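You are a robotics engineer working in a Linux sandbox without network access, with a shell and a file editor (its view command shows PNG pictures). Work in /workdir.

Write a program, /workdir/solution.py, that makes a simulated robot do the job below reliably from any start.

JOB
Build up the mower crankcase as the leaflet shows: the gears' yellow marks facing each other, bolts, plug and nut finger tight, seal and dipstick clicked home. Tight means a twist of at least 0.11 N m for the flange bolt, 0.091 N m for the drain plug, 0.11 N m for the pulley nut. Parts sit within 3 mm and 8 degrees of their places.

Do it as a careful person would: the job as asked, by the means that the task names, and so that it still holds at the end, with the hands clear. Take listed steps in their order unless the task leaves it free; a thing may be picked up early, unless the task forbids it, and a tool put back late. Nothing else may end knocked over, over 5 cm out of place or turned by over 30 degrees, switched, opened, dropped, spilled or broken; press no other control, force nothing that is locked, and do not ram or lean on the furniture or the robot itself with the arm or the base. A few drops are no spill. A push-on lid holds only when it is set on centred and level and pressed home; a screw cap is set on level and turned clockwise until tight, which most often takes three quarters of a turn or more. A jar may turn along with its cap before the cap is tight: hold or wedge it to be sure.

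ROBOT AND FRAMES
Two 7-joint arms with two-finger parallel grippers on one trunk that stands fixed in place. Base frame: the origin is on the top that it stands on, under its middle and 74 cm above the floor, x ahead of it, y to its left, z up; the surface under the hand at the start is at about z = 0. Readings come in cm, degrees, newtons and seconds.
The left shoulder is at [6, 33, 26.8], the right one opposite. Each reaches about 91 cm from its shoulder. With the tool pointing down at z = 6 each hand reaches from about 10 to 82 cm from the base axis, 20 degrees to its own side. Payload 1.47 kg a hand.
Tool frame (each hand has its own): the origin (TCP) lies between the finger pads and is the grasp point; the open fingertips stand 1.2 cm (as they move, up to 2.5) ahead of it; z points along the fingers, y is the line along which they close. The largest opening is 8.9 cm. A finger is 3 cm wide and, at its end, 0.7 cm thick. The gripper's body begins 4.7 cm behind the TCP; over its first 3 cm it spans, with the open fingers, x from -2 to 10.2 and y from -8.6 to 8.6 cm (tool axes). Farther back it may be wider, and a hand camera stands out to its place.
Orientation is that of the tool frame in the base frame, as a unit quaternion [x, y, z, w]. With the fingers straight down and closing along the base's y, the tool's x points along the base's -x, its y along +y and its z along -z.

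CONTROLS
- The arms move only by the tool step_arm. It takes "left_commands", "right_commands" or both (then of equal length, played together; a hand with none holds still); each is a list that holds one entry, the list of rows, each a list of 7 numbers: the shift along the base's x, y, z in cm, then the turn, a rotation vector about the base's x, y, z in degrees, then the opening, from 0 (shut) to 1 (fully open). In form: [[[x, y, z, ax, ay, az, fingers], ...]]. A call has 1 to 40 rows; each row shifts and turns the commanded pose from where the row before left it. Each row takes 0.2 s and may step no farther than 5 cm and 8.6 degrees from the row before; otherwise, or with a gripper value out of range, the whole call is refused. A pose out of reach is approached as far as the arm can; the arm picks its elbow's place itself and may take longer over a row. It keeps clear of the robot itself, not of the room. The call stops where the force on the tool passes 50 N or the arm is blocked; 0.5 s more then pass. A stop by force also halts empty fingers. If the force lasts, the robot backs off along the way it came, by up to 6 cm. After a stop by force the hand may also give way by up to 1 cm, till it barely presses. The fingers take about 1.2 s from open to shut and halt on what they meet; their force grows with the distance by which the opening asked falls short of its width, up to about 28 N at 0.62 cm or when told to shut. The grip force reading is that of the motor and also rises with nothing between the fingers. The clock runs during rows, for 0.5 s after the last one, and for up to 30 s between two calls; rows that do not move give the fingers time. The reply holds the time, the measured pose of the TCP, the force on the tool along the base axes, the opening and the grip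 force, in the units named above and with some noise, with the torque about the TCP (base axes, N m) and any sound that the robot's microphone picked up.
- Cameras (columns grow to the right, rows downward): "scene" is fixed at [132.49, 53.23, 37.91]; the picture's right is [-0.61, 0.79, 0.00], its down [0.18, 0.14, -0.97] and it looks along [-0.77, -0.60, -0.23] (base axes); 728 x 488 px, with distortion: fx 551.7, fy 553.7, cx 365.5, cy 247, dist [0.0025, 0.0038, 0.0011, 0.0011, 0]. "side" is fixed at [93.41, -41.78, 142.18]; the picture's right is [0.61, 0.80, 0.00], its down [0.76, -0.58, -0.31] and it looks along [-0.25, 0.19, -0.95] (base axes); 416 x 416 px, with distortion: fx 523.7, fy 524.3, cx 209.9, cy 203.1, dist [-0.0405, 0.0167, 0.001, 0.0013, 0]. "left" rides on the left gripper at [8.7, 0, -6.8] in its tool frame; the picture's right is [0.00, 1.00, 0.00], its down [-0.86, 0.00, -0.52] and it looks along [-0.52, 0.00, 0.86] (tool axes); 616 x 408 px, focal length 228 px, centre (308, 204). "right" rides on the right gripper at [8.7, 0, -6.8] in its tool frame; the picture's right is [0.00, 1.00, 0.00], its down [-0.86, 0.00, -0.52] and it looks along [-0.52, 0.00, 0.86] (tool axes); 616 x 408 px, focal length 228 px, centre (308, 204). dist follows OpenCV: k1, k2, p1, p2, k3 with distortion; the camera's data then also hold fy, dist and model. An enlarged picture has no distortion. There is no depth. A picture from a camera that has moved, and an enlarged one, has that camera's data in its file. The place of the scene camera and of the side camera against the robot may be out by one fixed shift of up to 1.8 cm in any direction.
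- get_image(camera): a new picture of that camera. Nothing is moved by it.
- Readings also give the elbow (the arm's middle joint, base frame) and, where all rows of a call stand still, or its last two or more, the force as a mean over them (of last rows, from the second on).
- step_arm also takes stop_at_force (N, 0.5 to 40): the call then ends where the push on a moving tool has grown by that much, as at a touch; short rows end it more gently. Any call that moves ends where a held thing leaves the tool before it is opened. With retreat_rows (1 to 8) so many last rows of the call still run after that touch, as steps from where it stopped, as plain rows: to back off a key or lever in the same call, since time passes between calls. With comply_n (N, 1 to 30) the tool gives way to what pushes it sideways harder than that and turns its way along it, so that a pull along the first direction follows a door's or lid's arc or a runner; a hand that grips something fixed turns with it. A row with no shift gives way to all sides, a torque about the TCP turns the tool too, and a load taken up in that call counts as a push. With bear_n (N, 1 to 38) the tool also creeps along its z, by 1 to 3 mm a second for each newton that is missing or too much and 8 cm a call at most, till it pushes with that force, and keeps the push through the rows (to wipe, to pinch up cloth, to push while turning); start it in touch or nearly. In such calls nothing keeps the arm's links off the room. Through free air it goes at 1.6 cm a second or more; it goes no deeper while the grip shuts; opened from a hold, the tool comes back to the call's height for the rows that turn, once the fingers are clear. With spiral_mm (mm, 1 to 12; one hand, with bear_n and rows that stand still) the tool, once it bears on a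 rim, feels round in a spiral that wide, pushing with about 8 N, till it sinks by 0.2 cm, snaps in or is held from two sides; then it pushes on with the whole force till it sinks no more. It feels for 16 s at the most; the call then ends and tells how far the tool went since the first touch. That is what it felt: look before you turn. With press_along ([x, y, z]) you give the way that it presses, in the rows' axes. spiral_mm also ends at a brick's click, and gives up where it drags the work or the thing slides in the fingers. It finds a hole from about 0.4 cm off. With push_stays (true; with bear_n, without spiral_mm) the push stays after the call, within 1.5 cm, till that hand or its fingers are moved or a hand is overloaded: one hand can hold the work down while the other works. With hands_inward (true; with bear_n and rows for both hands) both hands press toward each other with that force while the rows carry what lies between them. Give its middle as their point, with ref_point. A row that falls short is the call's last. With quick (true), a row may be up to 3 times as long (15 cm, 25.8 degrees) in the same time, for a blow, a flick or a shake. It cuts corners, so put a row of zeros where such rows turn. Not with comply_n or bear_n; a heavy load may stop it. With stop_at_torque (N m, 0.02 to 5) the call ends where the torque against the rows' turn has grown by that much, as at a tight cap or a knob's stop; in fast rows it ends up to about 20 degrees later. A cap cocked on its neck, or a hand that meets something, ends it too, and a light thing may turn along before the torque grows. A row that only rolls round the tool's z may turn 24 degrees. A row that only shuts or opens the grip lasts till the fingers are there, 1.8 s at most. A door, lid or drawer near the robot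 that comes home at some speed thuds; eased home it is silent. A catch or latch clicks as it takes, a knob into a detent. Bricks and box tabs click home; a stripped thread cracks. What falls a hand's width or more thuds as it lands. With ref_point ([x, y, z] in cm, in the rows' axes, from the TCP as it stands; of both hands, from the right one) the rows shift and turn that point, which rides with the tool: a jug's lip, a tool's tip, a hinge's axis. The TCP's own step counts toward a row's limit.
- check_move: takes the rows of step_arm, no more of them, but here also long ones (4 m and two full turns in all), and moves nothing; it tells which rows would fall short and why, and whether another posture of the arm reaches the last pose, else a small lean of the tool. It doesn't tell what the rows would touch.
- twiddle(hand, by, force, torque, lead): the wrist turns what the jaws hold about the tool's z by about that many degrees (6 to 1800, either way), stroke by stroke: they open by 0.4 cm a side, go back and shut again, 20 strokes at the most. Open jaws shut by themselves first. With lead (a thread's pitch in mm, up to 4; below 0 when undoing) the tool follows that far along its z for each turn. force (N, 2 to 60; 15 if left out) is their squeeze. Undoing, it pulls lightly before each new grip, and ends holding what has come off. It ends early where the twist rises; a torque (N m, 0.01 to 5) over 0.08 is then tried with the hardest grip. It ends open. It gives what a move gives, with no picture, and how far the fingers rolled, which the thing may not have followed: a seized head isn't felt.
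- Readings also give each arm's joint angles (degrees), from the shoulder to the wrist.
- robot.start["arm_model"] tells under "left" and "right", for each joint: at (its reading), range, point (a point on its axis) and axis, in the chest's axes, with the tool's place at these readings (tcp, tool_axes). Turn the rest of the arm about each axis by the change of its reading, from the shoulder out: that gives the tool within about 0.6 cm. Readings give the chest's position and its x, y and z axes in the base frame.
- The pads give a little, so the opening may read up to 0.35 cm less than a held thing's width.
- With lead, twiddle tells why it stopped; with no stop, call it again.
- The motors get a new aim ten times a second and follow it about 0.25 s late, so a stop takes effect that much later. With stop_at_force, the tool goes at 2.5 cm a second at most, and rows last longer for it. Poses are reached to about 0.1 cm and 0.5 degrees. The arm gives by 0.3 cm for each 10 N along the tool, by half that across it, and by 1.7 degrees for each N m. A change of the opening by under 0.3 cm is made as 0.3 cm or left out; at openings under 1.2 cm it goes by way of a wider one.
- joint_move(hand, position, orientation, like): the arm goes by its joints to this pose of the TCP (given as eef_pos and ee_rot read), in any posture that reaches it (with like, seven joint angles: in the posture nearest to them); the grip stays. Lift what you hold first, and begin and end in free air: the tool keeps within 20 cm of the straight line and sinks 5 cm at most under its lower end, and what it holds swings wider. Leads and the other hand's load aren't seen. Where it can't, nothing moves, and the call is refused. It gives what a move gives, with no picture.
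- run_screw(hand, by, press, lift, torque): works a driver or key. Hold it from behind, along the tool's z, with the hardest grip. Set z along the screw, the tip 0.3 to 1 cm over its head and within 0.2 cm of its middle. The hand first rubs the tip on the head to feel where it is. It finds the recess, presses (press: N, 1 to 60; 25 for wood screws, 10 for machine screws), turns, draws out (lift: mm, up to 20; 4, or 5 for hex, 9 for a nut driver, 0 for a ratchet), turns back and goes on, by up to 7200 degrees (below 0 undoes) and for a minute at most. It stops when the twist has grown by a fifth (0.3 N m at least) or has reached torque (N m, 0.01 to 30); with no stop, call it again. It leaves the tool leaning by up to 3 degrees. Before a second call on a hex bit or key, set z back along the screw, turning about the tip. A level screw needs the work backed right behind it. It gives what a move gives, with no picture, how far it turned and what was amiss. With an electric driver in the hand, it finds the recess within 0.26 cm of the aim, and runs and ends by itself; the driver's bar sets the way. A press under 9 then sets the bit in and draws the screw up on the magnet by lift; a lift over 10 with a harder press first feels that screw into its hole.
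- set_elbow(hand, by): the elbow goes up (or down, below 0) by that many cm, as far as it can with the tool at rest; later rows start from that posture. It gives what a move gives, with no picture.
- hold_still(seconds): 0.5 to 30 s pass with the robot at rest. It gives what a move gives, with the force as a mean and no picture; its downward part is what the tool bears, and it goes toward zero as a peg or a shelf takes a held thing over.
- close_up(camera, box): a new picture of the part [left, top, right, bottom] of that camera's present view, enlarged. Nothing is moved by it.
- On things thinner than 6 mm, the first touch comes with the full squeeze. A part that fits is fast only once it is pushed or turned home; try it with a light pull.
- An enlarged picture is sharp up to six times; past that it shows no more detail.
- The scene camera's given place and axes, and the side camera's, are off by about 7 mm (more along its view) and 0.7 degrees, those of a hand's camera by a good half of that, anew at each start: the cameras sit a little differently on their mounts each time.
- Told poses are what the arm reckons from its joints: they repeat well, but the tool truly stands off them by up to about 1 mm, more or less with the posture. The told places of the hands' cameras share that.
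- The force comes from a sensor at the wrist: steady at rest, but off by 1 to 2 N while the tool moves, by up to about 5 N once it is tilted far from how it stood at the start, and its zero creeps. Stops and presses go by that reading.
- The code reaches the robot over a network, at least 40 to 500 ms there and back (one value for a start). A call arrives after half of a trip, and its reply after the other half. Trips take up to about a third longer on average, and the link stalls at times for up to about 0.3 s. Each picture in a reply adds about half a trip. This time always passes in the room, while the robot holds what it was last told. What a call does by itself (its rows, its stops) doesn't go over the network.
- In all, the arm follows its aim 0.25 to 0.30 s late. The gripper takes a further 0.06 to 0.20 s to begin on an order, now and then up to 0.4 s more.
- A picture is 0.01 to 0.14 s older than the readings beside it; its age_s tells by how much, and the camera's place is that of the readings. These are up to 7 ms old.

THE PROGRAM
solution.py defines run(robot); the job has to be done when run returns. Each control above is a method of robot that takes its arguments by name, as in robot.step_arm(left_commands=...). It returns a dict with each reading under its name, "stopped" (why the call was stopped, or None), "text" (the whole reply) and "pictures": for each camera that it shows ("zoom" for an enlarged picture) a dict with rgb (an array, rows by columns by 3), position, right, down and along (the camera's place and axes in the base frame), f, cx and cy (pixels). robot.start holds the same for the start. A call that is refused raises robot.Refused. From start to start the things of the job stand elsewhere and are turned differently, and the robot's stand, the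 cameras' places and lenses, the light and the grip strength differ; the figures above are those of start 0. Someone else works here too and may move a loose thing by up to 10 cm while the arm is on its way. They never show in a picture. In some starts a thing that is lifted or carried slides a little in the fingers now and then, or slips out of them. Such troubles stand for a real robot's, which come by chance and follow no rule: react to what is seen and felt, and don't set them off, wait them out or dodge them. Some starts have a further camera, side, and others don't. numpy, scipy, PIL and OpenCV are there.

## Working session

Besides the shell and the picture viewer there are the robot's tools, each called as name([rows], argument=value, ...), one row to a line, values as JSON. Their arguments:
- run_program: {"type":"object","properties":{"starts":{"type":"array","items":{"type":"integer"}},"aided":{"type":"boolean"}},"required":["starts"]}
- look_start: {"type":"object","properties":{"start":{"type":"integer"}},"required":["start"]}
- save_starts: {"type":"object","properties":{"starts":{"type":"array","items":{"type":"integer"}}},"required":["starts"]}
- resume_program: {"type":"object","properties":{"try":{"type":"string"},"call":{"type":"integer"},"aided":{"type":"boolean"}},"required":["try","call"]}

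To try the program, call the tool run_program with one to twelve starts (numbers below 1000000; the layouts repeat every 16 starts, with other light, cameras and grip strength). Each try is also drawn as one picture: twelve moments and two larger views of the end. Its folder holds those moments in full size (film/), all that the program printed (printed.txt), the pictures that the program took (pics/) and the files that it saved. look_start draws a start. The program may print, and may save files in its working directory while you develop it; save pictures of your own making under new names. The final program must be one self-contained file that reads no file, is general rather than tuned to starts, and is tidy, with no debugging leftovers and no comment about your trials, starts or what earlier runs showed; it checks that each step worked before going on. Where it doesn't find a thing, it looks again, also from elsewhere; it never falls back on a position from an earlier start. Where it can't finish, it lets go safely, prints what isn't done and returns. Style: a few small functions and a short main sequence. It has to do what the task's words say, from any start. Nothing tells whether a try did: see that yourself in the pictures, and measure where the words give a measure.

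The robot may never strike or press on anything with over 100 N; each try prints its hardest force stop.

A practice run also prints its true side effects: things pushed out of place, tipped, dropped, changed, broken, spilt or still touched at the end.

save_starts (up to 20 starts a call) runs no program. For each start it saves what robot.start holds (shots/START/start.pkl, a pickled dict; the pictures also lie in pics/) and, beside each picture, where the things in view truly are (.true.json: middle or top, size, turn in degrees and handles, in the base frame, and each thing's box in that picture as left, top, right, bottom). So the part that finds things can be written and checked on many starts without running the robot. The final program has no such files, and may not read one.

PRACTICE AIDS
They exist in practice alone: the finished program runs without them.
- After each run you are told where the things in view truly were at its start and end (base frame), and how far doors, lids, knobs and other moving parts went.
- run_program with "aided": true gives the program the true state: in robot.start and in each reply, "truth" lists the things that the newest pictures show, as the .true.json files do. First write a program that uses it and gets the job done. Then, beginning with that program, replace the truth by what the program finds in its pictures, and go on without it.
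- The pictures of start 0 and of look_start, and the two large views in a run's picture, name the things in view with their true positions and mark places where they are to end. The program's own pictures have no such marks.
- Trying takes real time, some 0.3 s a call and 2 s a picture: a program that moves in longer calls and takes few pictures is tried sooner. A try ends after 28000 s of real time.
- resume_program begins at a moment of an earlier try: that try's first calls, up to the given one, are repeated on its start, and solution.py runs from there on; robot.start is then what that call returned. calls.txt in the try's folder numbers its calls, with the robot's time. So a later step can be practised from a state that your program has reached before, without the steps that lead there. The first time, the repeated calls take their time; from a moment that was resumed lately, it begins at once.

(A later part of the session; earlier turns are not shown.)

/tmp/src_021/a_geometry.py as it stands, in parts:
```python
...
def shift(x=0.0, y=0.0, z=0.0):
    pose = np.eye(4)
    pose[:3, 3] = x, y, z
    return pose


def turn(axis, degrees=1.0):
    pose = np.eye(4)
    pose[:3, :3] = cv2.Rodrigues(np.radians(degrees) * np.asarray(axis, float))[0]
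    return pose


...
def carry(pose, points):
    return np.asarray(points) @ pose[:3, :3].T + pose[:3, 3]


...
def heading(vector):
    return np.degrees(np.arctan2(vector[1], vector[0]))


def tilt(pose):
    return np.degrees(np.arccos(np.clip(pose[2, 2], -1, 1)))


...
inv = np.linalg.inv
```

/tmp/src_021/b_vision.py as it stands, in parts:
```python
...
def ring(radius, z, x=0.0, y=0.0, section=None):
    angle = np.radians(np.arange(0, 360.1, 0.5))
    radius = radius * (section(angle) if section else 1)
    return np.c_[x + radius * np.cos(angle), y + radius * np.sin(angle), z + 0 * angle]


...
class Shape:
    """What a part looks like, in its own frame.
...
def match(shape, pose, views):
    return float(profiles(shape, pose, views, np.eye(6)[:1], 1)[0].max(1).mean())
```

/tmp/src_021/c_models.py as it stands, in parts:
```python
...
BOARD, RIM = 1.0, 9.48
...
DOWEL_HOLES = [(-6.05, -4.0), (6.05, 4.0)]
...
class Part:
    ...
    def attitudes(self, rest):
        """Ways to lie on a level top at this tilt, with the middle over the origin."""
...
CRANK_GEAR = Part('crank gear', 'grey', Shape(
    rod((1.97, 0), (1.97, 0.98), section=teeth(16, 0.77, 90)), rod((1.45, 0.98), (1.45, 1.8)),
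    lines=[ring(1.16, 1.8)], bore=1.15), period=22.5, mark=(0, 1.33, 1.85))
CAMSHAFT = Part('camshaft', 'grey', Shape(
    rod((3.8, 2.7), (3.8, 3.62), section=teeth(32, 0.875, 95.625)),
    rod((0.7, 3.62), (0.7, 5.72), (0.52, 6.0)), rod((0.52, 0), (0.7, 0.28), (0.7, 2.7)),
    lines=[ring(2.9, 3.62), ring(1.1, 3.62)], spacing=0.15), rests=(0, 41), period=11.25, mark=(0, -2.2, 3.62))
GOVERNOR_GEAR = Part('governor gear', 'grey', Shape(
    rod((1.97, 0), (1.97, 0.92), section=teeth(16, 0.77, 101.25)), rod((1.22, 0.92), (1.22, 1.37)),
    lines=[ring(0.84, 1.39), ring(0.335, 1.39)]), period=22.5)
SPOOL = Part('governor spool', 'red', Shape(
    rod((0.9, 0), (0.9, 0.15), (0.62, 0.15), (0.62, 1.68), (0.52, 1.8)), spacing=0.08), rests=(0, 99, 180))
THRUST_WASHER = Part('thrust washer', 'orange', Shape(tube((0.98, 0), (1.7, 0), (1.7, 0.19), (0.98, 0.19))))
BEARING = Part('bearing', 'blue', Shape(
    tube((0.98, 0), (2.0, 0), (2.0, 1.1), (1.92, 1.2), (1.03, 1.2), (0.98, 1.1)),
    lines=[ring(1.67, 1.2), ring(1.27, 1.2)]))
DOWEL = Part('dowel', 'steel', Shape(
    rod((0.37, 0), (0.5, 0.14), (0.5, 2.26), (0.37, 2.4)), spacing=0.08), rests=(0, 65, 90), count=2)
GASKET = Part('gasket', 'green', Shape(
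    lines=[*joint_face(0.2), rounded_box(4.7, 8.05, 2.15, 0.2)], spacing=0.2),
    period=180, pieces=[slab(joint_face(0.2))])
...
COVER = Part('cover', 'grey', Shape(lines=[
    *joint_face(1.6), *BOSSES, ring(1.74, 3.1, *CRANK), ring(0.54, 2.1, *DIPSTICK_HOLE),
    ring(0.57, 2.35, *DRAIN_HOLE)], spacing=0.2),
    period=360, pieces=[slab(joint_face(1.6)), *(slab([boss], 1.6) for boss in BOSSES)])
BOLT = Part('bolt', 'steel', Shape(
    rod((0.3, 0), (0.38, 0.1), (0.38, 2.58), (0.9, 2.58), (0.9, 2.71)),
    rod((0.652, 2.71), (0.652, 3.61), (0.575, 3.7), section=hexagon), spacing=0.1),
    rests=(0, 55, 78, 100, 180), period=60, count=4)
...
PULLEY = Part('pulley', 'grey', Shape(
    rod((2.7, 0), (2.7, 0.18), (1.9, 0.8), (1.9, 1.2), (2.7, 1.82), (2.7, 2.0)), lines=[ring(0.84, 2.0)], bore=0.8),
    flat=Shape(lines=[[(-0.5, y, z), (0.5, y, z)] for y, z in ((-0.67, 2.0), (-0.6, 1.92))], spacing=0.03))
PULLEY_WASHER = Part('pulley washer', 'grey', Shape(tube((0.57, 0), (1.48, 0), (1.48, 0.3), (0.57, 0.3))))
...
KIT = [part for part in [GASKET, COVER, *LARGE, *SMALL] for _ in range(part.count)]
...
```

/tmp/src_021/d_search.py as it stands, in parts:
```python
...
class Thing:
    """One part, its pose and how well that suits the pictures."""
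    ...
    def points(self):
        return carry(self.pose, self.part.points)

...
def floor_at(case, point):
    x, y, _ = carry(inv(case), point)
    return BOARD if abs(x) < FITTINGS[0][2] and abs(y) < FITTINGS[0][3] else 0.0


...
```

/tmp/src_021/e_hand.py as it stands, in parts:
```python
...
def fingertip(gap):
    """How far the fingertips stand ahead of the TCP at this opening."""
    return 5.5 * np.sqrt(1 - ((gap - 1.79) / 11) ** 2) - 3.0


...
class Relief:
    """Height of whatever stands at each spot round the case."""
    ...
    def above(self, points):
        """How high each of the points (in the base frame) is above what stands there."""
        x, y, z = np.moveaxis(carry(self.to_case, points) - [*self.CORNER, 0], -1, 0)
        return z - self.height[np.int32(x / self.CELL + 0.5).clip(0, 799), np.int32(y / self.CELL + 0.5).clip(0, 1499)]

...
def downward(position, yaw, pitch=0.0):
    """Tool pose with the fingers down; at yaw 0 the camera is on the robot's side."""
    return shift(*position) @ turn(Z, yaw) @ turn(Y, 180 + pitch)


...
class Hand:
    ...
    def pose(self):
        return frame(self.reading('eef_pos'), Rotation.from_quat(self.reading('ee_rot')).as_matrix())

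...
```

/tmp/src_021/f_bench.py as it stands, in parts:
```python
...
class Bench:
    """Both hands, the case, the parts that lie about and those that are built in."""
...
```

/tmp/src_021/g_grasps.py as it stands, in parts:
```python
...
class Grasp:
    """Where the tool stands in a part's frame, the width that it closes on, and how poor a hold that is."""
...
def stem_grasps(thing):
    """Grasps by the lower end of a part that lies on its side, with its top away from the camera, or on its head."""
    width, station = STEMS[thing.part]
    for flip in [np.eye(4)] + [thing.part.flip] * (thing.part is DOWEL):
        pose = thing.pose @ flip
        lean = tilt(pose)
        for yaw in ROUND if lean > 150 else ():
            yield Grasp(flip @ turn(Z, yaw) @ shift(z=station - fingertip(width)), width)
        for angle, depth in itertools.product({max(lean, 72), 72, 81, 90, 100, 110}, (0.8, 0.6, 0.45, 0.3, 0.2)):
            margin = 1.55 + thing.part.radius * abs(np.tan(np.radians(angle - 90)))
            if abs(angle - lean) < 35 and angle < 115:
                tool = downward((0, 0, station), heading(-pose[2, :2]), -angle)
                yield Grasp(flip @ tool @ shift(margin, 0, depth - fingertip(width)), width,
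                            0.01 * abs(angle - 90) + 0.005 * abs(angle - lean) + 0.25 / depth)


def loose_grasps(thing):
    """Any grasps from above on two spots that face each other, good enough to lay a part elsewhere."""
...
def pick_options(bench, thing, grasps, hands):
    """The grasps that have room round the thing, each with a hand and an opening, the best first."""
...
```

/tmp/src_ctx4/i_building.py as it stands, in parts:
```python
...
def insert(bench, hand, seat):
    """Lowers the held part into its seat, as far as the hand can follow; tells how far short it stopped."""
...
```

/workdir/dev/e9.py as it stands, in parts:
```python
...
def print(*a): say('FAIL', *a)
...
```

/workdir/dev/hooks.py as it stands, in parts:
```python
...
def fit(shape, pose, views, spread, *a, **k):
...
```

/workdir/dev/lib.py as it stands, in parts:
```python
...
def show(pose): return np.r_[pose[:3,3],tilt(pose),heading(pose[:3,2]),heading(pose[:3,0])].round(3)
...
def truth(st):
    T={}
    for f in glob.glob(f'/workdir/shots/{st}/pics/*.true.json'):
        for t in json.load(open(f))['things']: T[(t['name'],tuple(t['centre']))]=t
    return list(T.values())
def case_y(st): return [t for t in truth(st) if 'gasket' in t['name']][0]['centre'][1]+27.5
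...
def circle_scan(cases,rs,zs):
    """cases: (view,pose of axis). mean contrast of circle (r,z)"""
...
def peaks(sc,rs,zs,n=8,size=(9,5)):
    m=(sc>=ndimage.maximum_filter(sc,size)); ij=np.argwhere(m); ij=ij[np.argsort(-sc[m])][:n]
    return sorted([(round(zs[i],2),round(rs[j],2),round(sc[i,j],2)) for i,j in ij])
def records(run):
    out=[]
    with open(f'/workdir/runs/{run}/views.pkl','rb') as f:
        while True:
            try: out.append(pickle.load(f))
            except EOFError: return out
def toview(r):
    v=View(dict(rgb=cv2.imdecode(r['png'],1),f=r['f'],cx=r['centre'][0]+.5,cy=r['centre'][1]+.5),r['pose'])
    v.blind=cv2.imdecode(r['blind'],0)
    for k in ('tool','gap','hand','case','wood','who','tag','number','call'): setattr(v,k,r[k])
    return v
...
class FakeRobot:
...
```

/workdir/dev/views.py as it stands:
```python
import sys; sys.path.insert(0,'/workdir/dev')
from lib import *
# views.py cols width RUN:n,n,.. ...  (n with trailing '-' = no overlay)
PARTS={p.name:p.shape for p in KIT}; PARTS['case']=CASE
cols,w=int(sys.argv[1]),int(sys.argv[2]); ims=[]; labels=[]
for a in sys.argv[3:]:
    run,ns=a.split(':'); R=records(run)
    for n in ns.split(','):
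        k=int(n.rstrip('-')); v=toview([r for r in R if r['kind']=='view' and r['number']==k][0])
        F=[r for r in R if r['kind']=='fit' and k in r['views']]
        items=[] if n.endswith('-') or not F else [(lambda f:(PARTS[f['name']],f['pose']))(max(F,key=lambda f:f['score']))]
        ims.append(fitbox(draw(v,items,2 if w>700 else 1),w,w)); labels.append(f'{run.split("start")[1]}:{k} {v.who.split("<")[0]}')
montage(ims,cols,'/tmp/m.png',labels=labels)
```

run_program(starts=[4,10,13], aided=true)

```text
start 4: the program ran to its end; ended at 389 s after 213 calls; force stops 1, the hardest at 50 N; side effects: none; picture: runs/022_start4/film.png
truly, at the start (base frame, cm): crank gear middle [62.0, -29.5, 1.9], turned 90.0 degrees; camshaft middle [62.2, -20.9, 4.0], turned -21.0 degrees; governor gear middle [62.0, -11.5, 1.7], turned 90.0 degrees; governor spool middle [51.9, -20.6, 1.9], turned 135.0 degrees; thrust washer middle [54.5, -11.5, 2.0], turned 90.0 degrees; crank bearing middle [54.0, -28.5, 1.6], turned 90.0 degrees; dowel pin middle [66.7, -6.6, 0.5], turned -90.0 degrees; dowel pin middle [62.3, 1.0, 2.2], turned 90.0 degrees; case gasket middle [41.5, -22.5, 2.1], turned 90.0 degrees; sump cover middle [38.3, 37.3, 2.6], turned 97.0 degrees; drive pulley middle [55.3, 30.0, 2.0], turned 90.0 degrees; pulley washer middle [54.5, 38.0, 2.1], turned 90.0 degrees; flange bolt middle [65.8, 7.4, 1.3], turned -21.0 degrees; flange bolt middle [63.5, 3.7, 1.7], turned -104.0 degrees; flange bolt middle [37.1, 20.3, 1.7], turned -108.0 degrees; flange bolt middle [62.3, 23.5, 3.1], turned 90.0 degrees
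truly, at the end (base frame, cm): crank gear middle [62.1, -29.5, 1.9], turned 90.0 degrees; camshaft middle [62.3, -20.9, 4.0], turned -21.0 degrees; governor gear middle [62.1, -11.5, 1.7], turned 90.0 degrees; governor spool middle [52.0, -20.6, 1.9], turned 134.0 degrees; thrust washer middle [54.6, -11.5, 2.0], turned 90.0 degrees; crank bearing middle [54.1, -28.5, 1.6], turned 90.0 degrees; dowel pin middle [55.7, 9.0, 9.9], turned 139.0 degrees; dowel pin middle [43.6, 1.0, 9.7], turned 95.0 degrees; case gasket middle [41.6, -22.5, 2.1], turned 90.0 degrees; sump cover middle [38.4, 37.4, 2.6], turned 97.0 degrees; drive pulley middle [55.4, 30.0, 2.0], turned 90.0 degrees; pulley washer middle [54.6, 38.0, 2.1], turned 90.0 degrees; flange bolt middle [66.0, 7.4, 1.2], turned -20.0 degrees; flange bolt middle [63.5, 3.7, 1.7], turned -104.0 degrees; flange bolt middle [37.2, 20.3, 1.7], turned -107.0 degrees; flange bolt middle [62.4, 23.5, 3.1], turned 90.0 degrees

start 10: the program ran to its end; ended at 283 s after 151 calls; force stops 1, the hardest at 50 N; side effects: en dowel1 is still touched; picture: runs/022_start10/film.png
truly, at the start (base frame, cm): crank gear middle [63.4, -26.3, 1.9], turned 77.0 degrees; camshaft middle [59.0, -15.0, 4.2], turned 90.0 degrees; governor gear middle [62.0, -6.5, 1.7], turned 90.0 degrees; governor spool middle [59.3, -21.3, 1.9], turned 168.0 degrees; thrust washer middle [54.5, -6.5, 2.0], turned 90.0 degrees; crank bearing middle [54.0, -23.5, 1.6], turned 90.0 degrees; dowel pin middle [64.2, 1.2, 2.2], turned 80.0 degrees; dowel pin middle [66.1, -6.1, 1.2], turned -167.0 degrees; case gasket middle [41.5, -17.5, 2.1], turned 90.0 degrees; sump cover middle [41.5, 37.4, 2.6], turned 90.0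 degrees; drive pulley middle [64.7, 46.3, 2.0], turned -103.0 degrees; pulley washer middle [54.5, 43.0, 2.1], turned 90.0 degrees; flange bolt middle [47.7, 24.0, 1.7], turned 23.0 degrees; flange bolt middle [63.2, 7.9, 1.7], turned 113.0 degrees; flange bolt middle [58.9, 27.3, 1.7], turned 29.0 degrees; flange bolt middle [66.7, 26.3, 0.7], turned 12.0 degrees
truly, at the end (base frame, cm): crank gear middle [63.4, -26.3, 1.9], turned 77.0 degrees; camshaft middle [59.0, -15.0, 4.2], turned 90.0 degrees; governor gear middle [62.0, -6.5, 1.7], turned 90.0 degrees; governor spool middle [59.3, -21.3, 1.9], turned 168.0 degrees; thrust washer middle [54.5, -6.5, 2.0], turned 90.0 degrees; crank bearing middle [54.0, -23.5, 1.6], turned 90.0 degrees; dowel pin middle [64.2, 1.0, 2.2], turned 84.0 degrees; dowel pin middle [43.8, -48.0, 28.3], turned -168.0 degrees; case gasket middle [41.5, -17.5, 2.1], turned 90.0 degrees; sump cover middle [41.5, 37.4, 2.6], turned 90.0 degrees; drive pulley middle [64.7, 46.3, 2.0], turned -103.0 degrees; pulley washer middle [54.5, 43.0, 2.1], turned 90.0 degrees; flange bolt middle [47.7, 24.0, 1.7], turned 23.0 degrees; flange bolt middle [63.2, 7.9, 1.7], turned 113.0 degrees; flange bolt middle [58.9, 27.3, 1.7], turned 29.0 degrees; flange bolt middle [66.7, 26.3, 0.7], turned 12.0 degrees

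start 13: the program ran to its end; ended at 390 s after 224 calls; force stops 0; side effects: none; picture: runs/022_start13/film.png
truly, at the start (base frame, cm): crank gear middle [54.4, -35.0, 1.9], turned -47.0 degrees; camshaft middle [64.3, -20.2, 4.0], turned -70.0 degrees; governor gear middle [62.0, -11.5, 1.7], turned 90.0 degrees; governor spool middle [54.8, -17.6, 1.9], turned 93.0 degrees; thrust washer middle [54.5, -11.5, 2.0], turned 90.0 degrees; crank bearing middle [63.5, -29.3, 1.6], turned 145.0 degrees; dowel pin middle [60.4, -37.3, 0.5], turned 165.0 degrees; dowel pin middle [66.4, 13.4, 1.2], turned -20.0 degrees; case gasket middle [41.5, -22.5, 2.1], turned 90.0 degrees; sump cover middle [41.5, 32.3, 2.6], turned 90.0 degrees; drive pulley middle [55.3, 30.0, 2.0], turned 90.0 degrees; pulley washer middle [54.5, 38.0, 2.1], turned 90.0 degrees; flange bolt middle [42.6, 19.3, 1.7], turned 88.0 degrees; flange bolt middle [60.0, 12.0, 1.7], turned 78.0 degrees; flange bolt middle [58.6, 19.9, 1.7], turned 57.0 degrees; flange bolt middle [62.3, 23.5, 3.1], turned 90.0 degrees
truly, at the end (base frame, cm): crank gear middle [54.5, -35.0, 1.9], turned -47.0 degrees; camshaft middle [64.4, -20.2, 4.0], turned -70.0 degrees; governor gear middle [62.1, -11.5, 1.7], turned 90.0 degrees; governor spool middle [54.9, -17.6, 1.9], turned 93.0 degrees; thrust washer middle [54.6, -11.5, 2.0], turned 90.0 degrees; crank bearing middle [63.6, -29.3, 1.6], turned 145.0 degrees; dowel pin middle [43.6, 0.9, 9.7], turned 162.0 degrees; dowel pin middle [55.7, 8.9, 9.7], turned -28.0 degrees; case gasket middle [41.6, -22.5, 2.1], turned 90.0 degrees; sump cover middle [41.6, 32.3, 2.6], turned 90.0 degrees; drive pulley middle [55.4, 30.0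, 2.0], turned 90.0 degrees; pulley washer middle [54.6, 38.0, 2.1], turned 90.0 degrees; flange bolt middle [42.7, 19.3, 1.7], turned 88.0 degrees; flange bolt middle [60.0, 11.9, 1.7], turned 78.0 degrees; flange bolt middle [58.6, 19.9, 1.7], turned 57.0 degrees; flange bolt middle [62.4, 23.5, 3.1], turned 90.0 degrees
```

```bash
cd /workdir; for s in 4 10 13; do echo == $s; grep -n "^ Z\|TRUTH\|TOP\|BORE\|PUSHED\|EXAMINED\|STEP\|GAVE\|Failure\|Error" runs/022_start$s/out.txt | cut -c1-150; tail -3 runs/022_start$s/out.txt | cut -c1-200; done; grep -n "view.*run" runs/022_start4/out.txt
```

```text
== 4
102:STEP 6 mode 0 call 75 t 138.1
145: Z first [-6.   -3.98  9.25] [ 1.2  0.9 -0.8]
147: Z spiral [-5.98 -3.96  8.84] [0.6 0.9 0.3]
150: Z centred [-6.   -4.    8.84] [0.  1.1 0.2]
152: Z twist 8 [-5.93 -3.9   8.58] [0.2 0.4 7.2]
154: Z twist 14 [-5.79 -3.84  8.26] [-0.1  0.4  0.3]
158: Z measured [-5.6  -3.8   8.99] [-0.1  0.4  0.3]
163: TRUTH released [0.02 0.04 9.8 ] 5 95.0 [8.6, 11.1]
168: TOP a 8.68 [-0.1  0.   0.7]
170: BORE 15 [ 0.11  0.11 -0.08] [-4.2 -4.9 15.6]
174: TOP after 15 8.66 [0.3 0.  0.9]
176: BORE 25 [-0.04 -0.05 -0.07] [-9.1 -8.4 25.4]
180: TOP after 25 8.69 [-0.3 -0.6  1.6]
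182: BORE 38 [ 0.02 -0.02 -0.15] [-15.  -13.7  37.6]
186: TOP after 38 8.59 [-0.3 -0.7  1.8]
190: TRUTH bore [0.02 0.14 9.7 ] 5 95.0 [8.5, 11.0]
194: TOP b 8.58 [0.2 0.  0.4]
196: PUSHED [-0.02 -0.02 -0.17] [-15.  -13.   38.5]
200: TOP after 50 8.57 [-0.3 -0.5  1.6]
204: TRUTH pushed [0.02 0.14 9.7 ] 5 95.0 [8.5, 11.0]
220: EXAMINED [-6.1  -3.98  8.25  1.85 79.92  0.01]
221:STEP 7 mode 1 call 139 t 259.5
288: Z first [6.17 3.94 9.37] [0.3 0.3 0.1]
290: Z spiral [6.11 3.95 8.84] [ 2.7 -3.   8.3]
294: Z measured [5.66 4.2  8.59] [ 2.7 -3.   8.3]
299: TRUTH released [-0.08  0.04 10.1 ] 179 139.0 [8.9, 11.3]
304: TOP a 8.96 [-0.2  0.6  0.4]
306: BORE 15 [ 0.25 -0.06  0.19] [-2.5  1.3 15.3]
310: TOP after 15 8.9 [0.4 0.4 0.2]
312: BORE 25 [-0.05 -0.1   0.13] [-10.2   4.6  24.9]
316: TOP after 25 8.84 [-0.8  0.3  1.2]
318: BORE 38 [-0.09  0.01  0.08] [-18.2   7.4  37.5]
322: TOP after 38 8.8 [-0.5 -0.6  1.3]
326: TRUTH bore [0.12 0.04 9.9 ] 173 139.0 [8.7, 11.2]
330: TOP b 8.79 [-0.4  0.5  0.2]
332: PUSHED [0.07 0.02 0.05] [-18.6   9.5  36.6]
336: TOP after 50 8.77 [0.  0.4 1. ]
340: TRUTH pushed [0.12 0.04 9.9 ] 173 139.0 [8.6, 11.2]
353: EXAMINED [ 6.08  4.01  8.21  0.66 99.02  0.02]
  fit dowel v48 examine s=0.48 d=[ 0.03  0.02 -0.05 -0.77 -0.38 -0.  ] -> [ 55.6    8.98   9.05   0.86 116.29   0.03]
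  fit dowel v48 examine s=0.56 d=[ 0.03  0.03  0.14 -0.52 -0.24 -0.  ] -> [ 55.6    8.99   9.64   0.58 115.14   0.02]
 EXAMINED [ 6.08  4.01  8.21  0.66 99.02  0.02]
== 10
75:STEP 6 mode 1 call 54 t 84.1
131:GAVE UP Traceback (most recent call last):
162:    raise Failure(f'the {name} slipped out of the fingers')
163:<run_path>.Failure: the dowel slipped out of the fingers
166:STEP 7 mode 2 call 92 t 176.0
205: Z first [6.05 4.02 9.32] [ 1.2  1.4 -0.7]
207: Z twist 8 [6.13 4.09 8.85] [0.7 1.2 6.5]
209: Z twist 14 [6.19 4.18 8.38] [-0.2  0.6 12.8]
213: Z measured [6.19 4.18 8.88] [-0.2  0.6 12.8]
218: TRUTH released [0.09 0.04 9.9 ] 4 -130.0 [8.7, 11.1]
223: TOP a 8.41 [-0.2  1.2  0.3]
225: BORE 15 [-0.05 -0.08 -0.34] [-3.4 -1.5 14.3]
229: TOP after 15 8.37 [-0.4  0.6  0.6]
231: BORE 25 [ 0.18  0.11 -1.5 ] [-3.6 -2.6 22.9]
235: TOP after 25 7.3 [0.1 0.9 0.1]
237: BORE 38 [ 0.1  0.1 -1.5] [ 2.5  2.9 -0.1]
241: TOP after 38 7.79 [-0.1  0.2  0.5]
245: TRUTH bore [-0.01 -0.06 12.4 ] 5 -125.0 [11.1, 13.6]
249: TOP b 7.87 [-0.7  0.1  0. ]
251: PUSHED [ 0.23  0.2  -1.34] [-6.4 -5.6 20.3]
255: TOP after 50 7.64 [-0.2 -0.2 -0.2]
259: TRUTH pushed [-0.01 -0.16 12.8 ] 7 -124.0 [11.5, 14.0]
275: EXAMINED [  5.98   3.96   8.23   0.49 109.99   0.02]
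  fit dowel v36 examine s=0.43 d=[-0.07  0.1   0.32  0.89 -0.63  0.01] -> [  55.5    14.1     9.42    1.09 -125.27    0.01]
  fit dowel v36 examine s=0.44 d=[-0.09  0.06 -0.02 -0.15 -0.3   0.  ] -> [ 55.48  14.06   9.48   0.33 153.36   0.01]
 EXAMINED [  5.98   3.96   8.23   0.49 109.99   0.02]
== 13
75:STEP 6 mode 2 call 54 t 84.1
176: Z first [-5.96 -4.01  9.23] [ 1.1 -0.5 -1.6]
178: Z twist 8 [-5.98 -4.01  8.72] [0.8 1.1 6.3]
180: Z twist 14 [-5.88 -4.03  8.27] [ 1.   0.6 11.9]
184: Z measured [-5.73 -4.    8.66] [ 1.   0.6 11.9]
189: TRUTH released [0.04 0.01 9.7 ] 178 162.0 [8.5, 10.9]
194: TOP a 8.54 [0.1 1.  0.6]
196: BORE 15 [-0.16  0.11 -0.17] [-4.2  5.2 14.7]
200: TOP after 15 8.54 [0.  0.8 0.7]
202: BORE 25 [ 0.01  0.01 -0.16] [-9.4  9.2 25.9]
206: TOP after 25 8.55 [0.7 0.5 0.9]
208: BORE 38 [ 0.02 -0.04 -0.17] [-12.1  11.9  36.2]
212: TOP after 38 8.54 [-0.2  1.2  1.3]
216: TRUTH bore [0.04 0.01 9.7 ] 176 163.0 [8.5, 11.0]
220: TOP b 8.57 [0.3 0.7 0.5]
222: PUSHED [ 0.07 -0.2  -0.18] [-14.9  12.4  41.2]
226: TOP after 50 8.55 [0.1 1.  0.9]
230: TRUTH pushed [0.04 0.01 9.7 ] 177 162.0 [8.5, 10.9]
243: EXAMINED [ -6.12  -4.01   8.29   1.35 -59.63   0.02]
244:STEP 7 mode 0 call 152 t 262.7
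301: Z first [6.15 3.92 8.97] [0.5 0.6 0.5]
303: Z spiral [6.19 3.94 8.47] [0.5 0.2 0. ]
306: Z centred [6.2  3.94 8.47] [ 2.3 -0.6 -0.6]
308: Z twist 8 [6.24 3.93 8.26] [1.  1.3 6.4]
310: Z twist 14 [6.37 3.87 8.08] [ 0.9  0.2 12.6]
314: Z measured [6.38 3.89 8.68] [ 0.9  0.2 12.6]
319: TRUTH released [0.03 0.03 9.7 ] 1 -28.0 [8.5, 10.9]
324: TOP a 8.57 [0.2 0.8 1.2]
326: BORE 15 [-0.25  0.04 -0.19] [-6.1  2.4 14.9]
330: TOP after 15 8.54 [-0.1  0.8  0.4]
332: BORE 25 [-0.02  0.02 -0.17] [-11.2   6.2  24.9]
336: TOP after 25 8.55 [0.6 0.3 0.8]
338: BORE 38 [-0.01  0.01 -0.18] [-18.2   9.7  38.8]
342: TOP after 38 8.54 [0.8 0.5 0.9]
346: TRUTH bore [ 0.13 -0.07  9.7 ] 3 -28.0 [8.5, 10.9]
350: TOP b 8.52 [0.2 0.6 0.7]
352: PUSHED [ 0.19 -0.04 -0.17] [-16.    8.7  37.7]
356: TOP after 50 8.53 [0.  0.8 0.6]
360: TRUTH pushed [ 0.13 -0.07  9.7 ] 3 -28.0 [8.5, 10.9]
373: EXAMINED [  6.03   3.97   8.24   1.14 -98.24   0.01]
  fit dowel v51 examine s=0.59 d=[ 0.06 -0.09  0.27  0.43  0.75  0.  ] -> [ 55.62   8.93   9.37   0.87 -29.81   0.19]
  fit dowel v51 examine s=0.57 d=[-0.03 -0.07  0.02 -1.17  0.3  -0.02] -> [55.53  8.95  9.52  1.21 75.48  0.16]
 EXAMINED [  6.03   3.97   8.24   1.14 -98.24   0.01]
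```

```bash
cd /workdir && python3 dev/views.py 3 520 022_start4:17-,18-,19-,20-,21-,22- ; python3 - <<'E'
import re,collections
for s in (4,13):
    T=collections.Counter(); W=collections.Counter(); N=collections.Counter(); t0=w0=0; pics=0
    for l in open(f'/workdir/runs/022_start{s}/out.txt'):
        if l.startswith('  view'): pics+=1
        m=re.match(r'\s+#\d+ t=(\d+) . (\w+).* w=(\d+)',l)
        if m:
            k=m[2]+('+pic' if pics else '')+('bear' if 'bear_n' in l else ''); t,w=int(m[1]),int(m[3]); T[k]+=t-t0; W[k]+=w-w0; N[k]+=1; t0,w0=t,w; pics=0
    print(s,{k:(N[k],T[k],W[k]) for k in T})
E
sed -n '112,131p' runs/022_start10/out.txt | cut -c1-230
```

```text
4 {'joint_move': (17, 47, 45), 'step_arm': (91, 143, 247), 'joint_move+pic': (21, 63, 75), 'step_arm+pic': (24, 82, 155), 'step_armbear': (10, 54, 200)}
13 {'joint_move': (16, 44, 37), 'step_arm': (94, 139, 245), 'joint_move+pic': (25, 77, 89), 'step_arm+pic': (25, 83, 153), 'step_armbear': (11, 47, 191)}
  #81 t=154 l step_arm[2]  go<go<travel p=[64.3   1.36  9.17] f=[-0.1  0.1 -0.2] g=8.88 j=[ 30.  47.  -2. -92.] w=180 
     off [ 0.03  0.05 -0.03  0.14  0.21  0.  ]
  view 23 regard<inspect<inspect<find<fetch f=787
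 inspect bolt? [64.27  1.31  0.    0.    0.    0.  ] -> ('dowel', array([64.12,  1.1 ,  1.05,  4.59, 53.88, -0.23]), np.float64(0.65))
 pick dowel left tool [  64.31    1.36    5.03  175.41 -126.12  -15.21] in part [  0.     0.     3.99 180.   165.   -15.  ] width 1.00 opening 2.40 cost 0.00 j [27. 50.  0. 72.  5. 59.  9.]
  #83 t=160 l step_arm[1]  grip<approach<pick<pick p=[64.3   1.36  9.16] f=[-0.1  0.5 -0.3] g=2.41 j=[ 30.  47.  -2. -92.] w=188 
  #84 t=164 l joint_move  swing<travel<bring<approach<pick p=[64.51  1.64  8.63] f=[-0.1  0.2 -0.5] g=2.41 j=[27. 48. -1.  9.] w=192 
  #85 t=166 l step_arm[2]  go<go<travel p=[64.51  1.63  8.49] f=[-0.2  0.2 -0.7] g=2.41 j=[27. 48. -1.  9.] w=193 
     off [ 0.03  0.05 -0.02  0.15  0.08 -0.03]
  view 24 confirm<approach<pick<pick<fetch f=1361
  fit dowel v24 confirm s=0.62 d=[ 0.06  0.12  0.    3.05 -1.04 -0.65] -> [64.19  1.22  1.05  1.8  20.66 -0.77]
  #87 t=168 l step_arm[9] {'stop_at_force': 6} feel<reach_for<approach p=[64.27  1.22  5.03] f=[-0.4  0.2 -0.1] g=2.41 j=[29. 51. -2. 10.] w=196 
  #88 t=170 l step_arm[1]  grip<close_on<pick<pick p=[64.25  1.21  5.02] f=[-0.4  0.  -0.2] g=1.01 j=[29. 51. -2. 10.] w=199 
  #89 t=172 l step_arm[7]  go<go<pick p=[64.23  1.2   9.07] f=[-0.4  0.5 -0.6] g=1.01 j=[29. 48. -2. 11.] w=203 
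     off [-0.08 -0.07  0.03 -0.2  -0.19 -0.22]
  view 25 measure<line_up<trial f=1206
  fit dowel v25 measure s=0.77 d=[ 0.06  0.08 -0.01 -0.06  1.38 -0.04] -> [64.21  1.12  5.11  1.13 70.61 -0.71]
  fit dowel v25 measure s=0.77 d=[ 0.07  0.08 -0.01 -0.05  1.37 -0.07] -> [64.21  1.12  5.11  1.13 70.26 -0.67]
  #91 t=174 l step_arm go<go<travel p=[64.24  1.19 15.14] stopped SLIP the dowel slipped out of the fingers False
GAVE UP Traceback (most recent call last):
```

View /tmp/m.png

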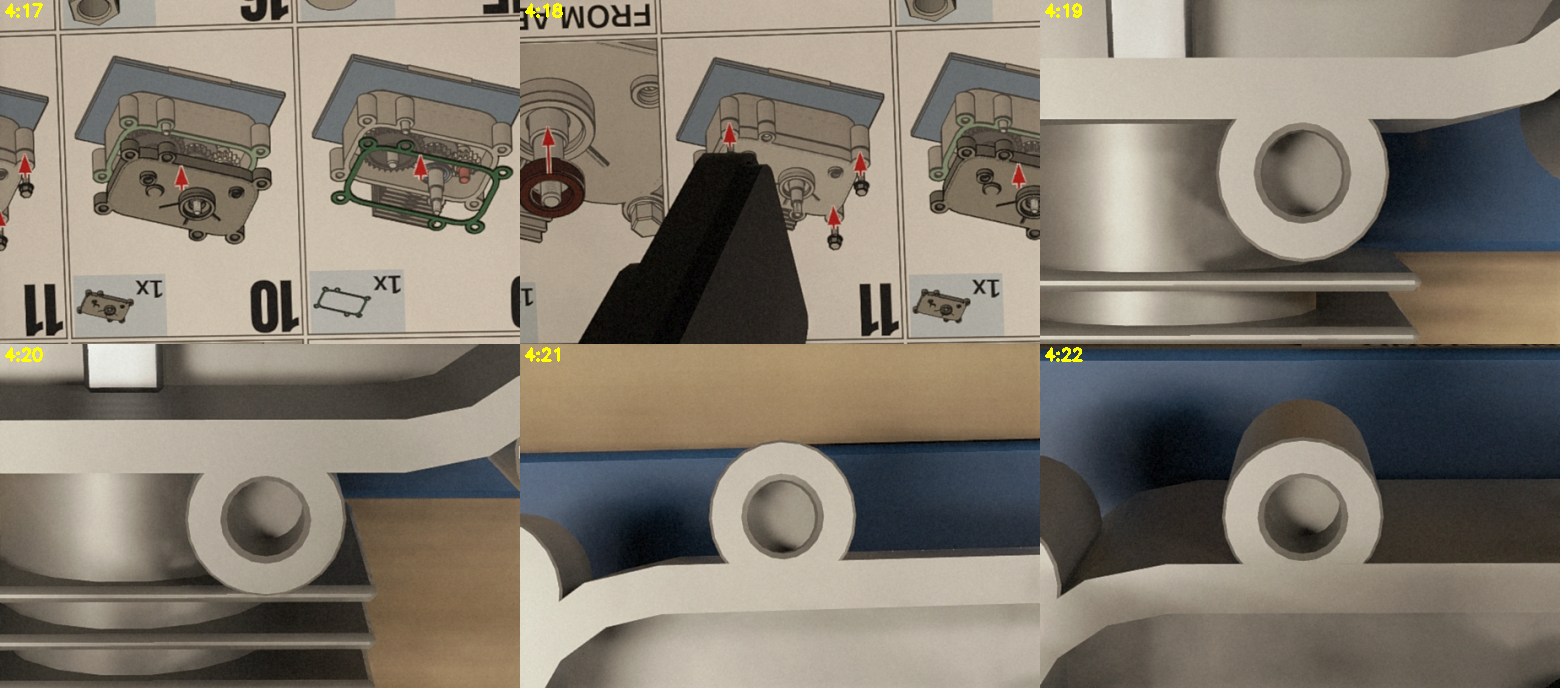

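```bash
cd /workdir/dev && python3 - <<'E'
from lib import *
R=records('022_start4'); V={r['number']:toview(r) for r in R if r['kind']=='view'}
for hole,ns in zip(DOWEL_HOLES,((19,20),(21,22))):
    vs=[V[n] for n in ns]; S=Shape(lines=[ring(.52,0),ring(.6,0),ring(1.04,0)],spacing=.05)
    T,s=fit(S,vs[0].case@shift(*hole,RIM),vs,(.1,.1,.1,0,0,0),searches=2); print(show(inv(vs[0].case)@T),s)
    rs=np.arange(.42,.66,.01); zs=np.arange(-1.5,.1,.02)
    print(peaks(circle_scan([(v,T) for v in vs],rs,zs),rs,zs,6))
    print(peaks(circle_scan([(vs[1],T)],np.arange(.49,.53,.01),zs),np.arange(.49,.53,.01),zs,4))
E
```

```text
[-6.05  -3.989  9.534  0.     0.    -0.   ] 0.6378523111343384
[(np.float64(-1.46), np.float64(0.66), np.float64(0.4)), (np.float64(-1.14), np.float64(0.65), np.float64(0.37)), (np.float64(-0.86), np.float64(0.64), np.float64(0.38)), (np.float64(-0.42), np.float64(0.62), np.float64(0.48)), (np.float64(-0.3), np.float64(0.53), np.float64(0.42)), (np.float64(0.02), np.float64(0.6), np.float64(0.5))]
[(np.float64(-0.84), np.float64(0.52), np.float64(0.19)), (np.float64(-0.58), np.float64(0.49), np.float64(0.28)), (np.float64(-0.36), np.float64(0.53), np.float64(0.3)), (np.float64(-0.06), np.float64(0.5), np.float64(0.3))]
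[ 6.089  3.997  9.506  0.     0.    -0.   ] 0.7121633887290955
[(np.float64(-1.5), np.float64(0.55), np.float64(0.33)), (np.float64(-1.0), np.float64(0.53), np.float64(0.4)), (np.float64(-0.44), np.float64(0.62), np.float64(0.46)), (np.float64(-0.36), np.float64(0.54), np.float64(0.42)), (np.float64(-0.08), np.float64(0.52), np.float64(0.56)), (np.float64(0.02), np.float64(0.6), np.float64(0.69))]
[(np.float64(-0.8), np.float64(0.49), np.float64(0.25)), (np.float64(-0.58), np.float64(0.49), np.float64(0.29)), (np.float64(-0.38), np.float64(0.53), np.float64(0.28)), (np.float64(-0.08), np.float64(0.52), np.float64(0.57))]
```

```bash
cd /workdir && cp -r src /tmp/src_022 && python3 - <<'E'
s=open('src/g_grasps.py').read()
s=s.replace("""        for angle, depth in itertools.product({max(lean, 72), 72, 81, 90, 100, 110}, (0.8, 0.6, 0.45, 0.3, 0.2)):
            margin = 1.55 + thing.part.radius * abs(np.tan(np.radians(angle - 90)))
            if abs(angle - lean) < 35 and angle < 115:
                tool = downward((0, 0, station), heading(-pose[2, :2]), -angle)
                yield Grasp(flip @ tool @ shift(margin, 0, depth - fingertip(width)), width,
                            0.01 * abs(angle - 90) + 0.005 * abs(angle - lean) + 0.25 / depth)
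""","""        for angle, roll, depth in itertools.product({max(lean, 72), 72, 81, 90, 100, 110}, (0, -10, 10, -22, 22),
                                                    (0.8, 0.6, 0.45, 0.3, 0.2)):
            margin = 1.55 + thing.part.radius * abs(np.tan(np.radians(angle - 90)))
            if abs(angle - lean) < 35 and angle < 115:
                tool = downward((0, 0, station), heading(-pose[2, :2]) + roll, -angle)
                yield Grasp(flip @ tool @ shift(margin, 0, depth - fingertip(width)), width,
                            0.01 * (abs(angle - 90) + abs(roll)) + 0.005 * abs(angle - lean) + 0.25 / depth)
""")
open('src/g_grasps.py','w').write(s)
E
cat > dev/t_room.py <<'E'
"""grasp options for the true layouts' lying bolts and dowels (poses from the truth; both headings tried)"""
import sys; sys.path.insert(0,'/workdir/dev')
import os; os.environ['OMP_NUM_THREADS']=os.environ['OPENBLAS_NUM_THREADS']='1'
from lib import *
NAMES={'crank gear':CRANK_GEAR,'camshaft':CAMSHAFT,'governor gear':GOVERNOR_GEAR,'governor spool':SPOOL,'thrust washer':THRUST_WASHER,'crank bearing':BEARING,'dowel pin':DOWEL,'case gasket':GASKET,'sump cover':COVER,'drive pulley':PULLEY,'pulley washer':PULLEY_WASHER,'flange bolt':BOLT}
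def setup(st):
    b=Bench(FakeRobot(st)); K=shift(49.5,case_y(st)); b.case=K; b.ground=Relief(K)
    for h in b.hands: h.case=K
    for t in truth(st):
        p=NAMES[t['name']]; yaw=t['yaw']-(90 if p in (GASKET,COVER) else 0)
        b.loose.append(Thing(p,shift(*t['centre'])@turn(Z,yaw)@turn(Y,t['tilt'] if p in (BOLT,DOWEL) else 0)@shift(*-p.middle)))
    return b
if __name__=='__main__':
    for st in map(int,sys.argv[1:]):
        print(st,[(t['yaw'],t['tilt'],round(t['centre'][0]-49.5,1),round(t['centre'][1]-case_y(st),1)) for t in truth(st) if 'bolt' in t['name']])
        for run in (f'021_start{st}',f'009_start{st+16}'):
            if os.path.exists(f'/workdir/runs/{run}'):
                print('   ',sorted({(round(heading(r['pose'][:3,2])),round(tilt(r['pose'])),*np.round(carry(r['pose'],BOLT.middle)[:2]-[49.5,case_y(st)]).tolist()) for r in records(run) if r['kind']=='fit' and r['name']=='bolt' and r['who']=='inspect'})[:9])
E
python3 dev/t_room.py 0 3 8 13
```

```text
0 [(35.0, 55, 16.5, 2.8), (92.0, 78, 14.0, 9.8), (30.0, 78, 0.9, 14.9), (-57.0, 78, 9.0, 18.6)]
    [(-178, 78, 1.0, 26.0), (-174, 78, -0.0, 17.0), (-173, 78, -0.0, 17.0), (-138, 55, 17.0, 3.0), (-138, 56, 17.0, 3.0), (-43, 78, 14.0, 10.0), (78, 78, 9.0, 19.0), (180, 79, 2.0, 23.0)]
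3 [(123.0, 78, -14.6, 9.8), (-25.0, 78, 11.6, 5.3), (10.0, 78, 7.8, 15.1), (90.0, 0, 12.8, 18.5)]
    [(-125, 79, 8.0, 15.0), (110, 78, 12.0, 5.0), (110, 79, 12.0, 5.0), (151, 0, 13.0, 19.0), (159, 0, 13.0, 19.0)]
8 [(118.0, 78, 10.4, -3.1), (-24.0, 77, 14.7, 14.9), (-112.0, 78, -3.6, 13.2), (90.0, 0, 12.8, 18.5)]
    [(-135, 78, 10.0, -3.0), (-135, 79, 10.0, -3.0), (-135, 79, 11.0, -3.0), (-93, 0, 13.0, 19.0), (113, 78, -4.0, 13.0), (151, 1, 13.0, 18.0), (160, 77, 15.0, 15.0), (180, 79, -1.0, -17.0)]
13 [(88.0, 78, -6.9, 14.3), (78.0, 78, 10.5, 7.0), (57.0, 78, 9.1, 14.9), (90.0, 0, 12.8, 18.5)]
    [(-123, 78, 9.0, 15.0), (-73, 78, 11.0, 8.0), (-72, 78, 11.0, 8.0), (-57, 78, 11.0, 7.0), (-52, 0, 13.0, 19.0), (-47, 79, -7.0, 14.0), (2, 0, 13.0, 19.0)]
    []
```

```bash
cd /workdir && cat > dev/t_room.py <<'E'
"""share of randomly lying parts near the fittings that have a grasp"""
import sys; sys.path.insert(0,'/workdir/dev')
import os; os.environ['OMP_NUM_THREADS']=os.environ['OPENBLAS_NUM_THREADS']='1'
from lib import *
def bench(c):
    b=Bench(FakeRobot(0)); K=shift(49.5,c); b.case=K; b.ground=Relief(K)
    for h in b.hands: h.case=K
    return b
def lying(b,part,rest,rng,zone):
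    while True:
        x,y=rng.uniform(zone[0],zone[1]),rng.uniform(zone[2],zone[3]); at=carry(b.case,(x,y,0))
        t=Thing(part,shift(*at[:2],floor_at(b.case,at))@turn(Z,rng.uniform(0,360))@next(part.attitudes(rest)))
        low=t.points[t.points[:,2]<t.points[:,2].min()+.1]
        if b.ground.above(t.points).min()>-.02 and b.ground.above(low).max()<.15: return t
if __name__=='__main__':
    part={p.name:p for p in KIT}[sys.argv[1]]; rest=int(sys.argv[2]); rng=np.random.default_rng(int(sys.argv[3])); out=[]
    for i in range(int(sys.argv[4])):
        b=bench(rng.choice([-10,-5,0,5,10])); t=lying(b,part,rest,rng,(7.5,17.5,-12,22) if i%3 else (-16,10,-18,20)); b.loose=[t]; t0=time.process_time()
        o=pick_options(b,t,stem_grasps(t),b.hands); l=o or pick_options(b,t,loose_grasps(t),b.hands)
        out.append((carry(inv(b.case),t.middle)[:2],heading(t.pose[:3,2]),o[0][0] if o else np.inf,l[0][0] if l else np.inf,time.process_time()-t0,b.case[1,3]))
    pickle.dump(out,open(f'/tmp/room{sys.argv[3]}.pkl','wb'))
    c=np.array([o[2:5] for o in out]); print(part.name,'stem',np.isfinite(c[:,0]).mean(),'cost>2',(c[:,0]>2).mean(),'any',np.isfinite(c[:,1]).mean(),'cpu',c[:,2].mean())
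    for o in out:
        if o[2]==np.inf: print(o[0].round(1),round(o[1]),o[5],'loose',round(o[3],2))
E
python3 dev/t_room.py bolt 78 1 60 > /tmp/a.txt & python3 dev/t_room.py dowel 90 2 60 > /tmp/b.txt; wait; cat /tmp/a.txt /tmp/b.txt
```

```text
bolt stem 0.6333333333333333 cost>2 0.5 any 0.9833333333333333 cpu 0.7921542741166668
[8.8 1.7] 73 0.0 loose 2.17
[17.3 20.7] -99 0.0 loose 1.58
[15.4 -5.5] -71 5.0 loose 1.46
[13.9 15.4] -13 -10.0 loose 1.09
[11.7 10.6] 164 0.0 loose 1.21
[17.2 -2.3] -91 -5.0 loose 1.72
[11.4 14.9] -142 -5.0 loose 1.2
[9.  2.5] -81 0.0 loose 2.06
[9.7 2.1] 167 -10.0 loose 1.43
[15.1 -9.8] 60 10.0 loose 1.6
[12.4  5.8] 172 10.0 loose 1.51
[13.7  4.9] 13 5.0 loose 1.22
[9.5 0. ] -164 -5.0 loose inf
[10.3 12.2] 78 0.0 loose 1.86
[-12.4   3.1] -153 -5.0 loose 1.33
[ 9.1 12.5] 142 -10.0 loose 1.29
[17.1 13.9] -105 -5.0 loose 1.82
[15.   0.2] 31 10.0 loose 0.98
[11.2 -0.9] -102 0.0 loose 1.61
[11.7  6.2] 157 -5.0 loose 1.29
[10.8  8.6] -98 -10.0 loose 2.16
[15.4  5.1] 81 -5.0 loose 1.79
dowel stem 0.6333333333333333 cost>2 0.4666666666666667 any 0.9 cpu 1.0226364455333334
[ 9.4 -0.2] -176 -5.0 loose 1.77
[14.3 16.9] -128 5.0 loose 2.45
[10.9  5.8] 78 -10.0 loose 1.92
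[  8.5 -10.7] -107 5.0 loose 1.93
[17.2  8.1] -84 0.0 loose 1.9
[13.7  5.1] -23 10.0 loose 4.62
[12.6 20.8] 82 10.0 loose 3.97
[9.6 3. ] 109 -5.0 loose 2.37
[ 9.6 -3.2] 168 10.0 loose 1.69
[9.  1.3] -155 5.0 loose inf
[-9.  -8.1] 152 -10.0 loose inf
[12.7 11. ] 178 -10.0 loose inf
[ 17.1 -11.5] -76 10.0 loose inf
[14.8 18.9] 97 10.0 loose 1.71
[9.  2.7] -145 -10.0 loose inf
[13.7  4.8] 88 -5.0 loose 3.98
[11.7 10.4] -24 0.0 loose 4.57
[ 10.5 -10.1] -88 -5.0 loose 1.68
[11.3  1.3] -98 -10.0 loose 1.9
[13.8  4.6] -17 5.0 loose 4.0
[11.2  9.1] 47 10.0 loose 2.21
[13.7 10. ] -114 0.0 loose inf
```

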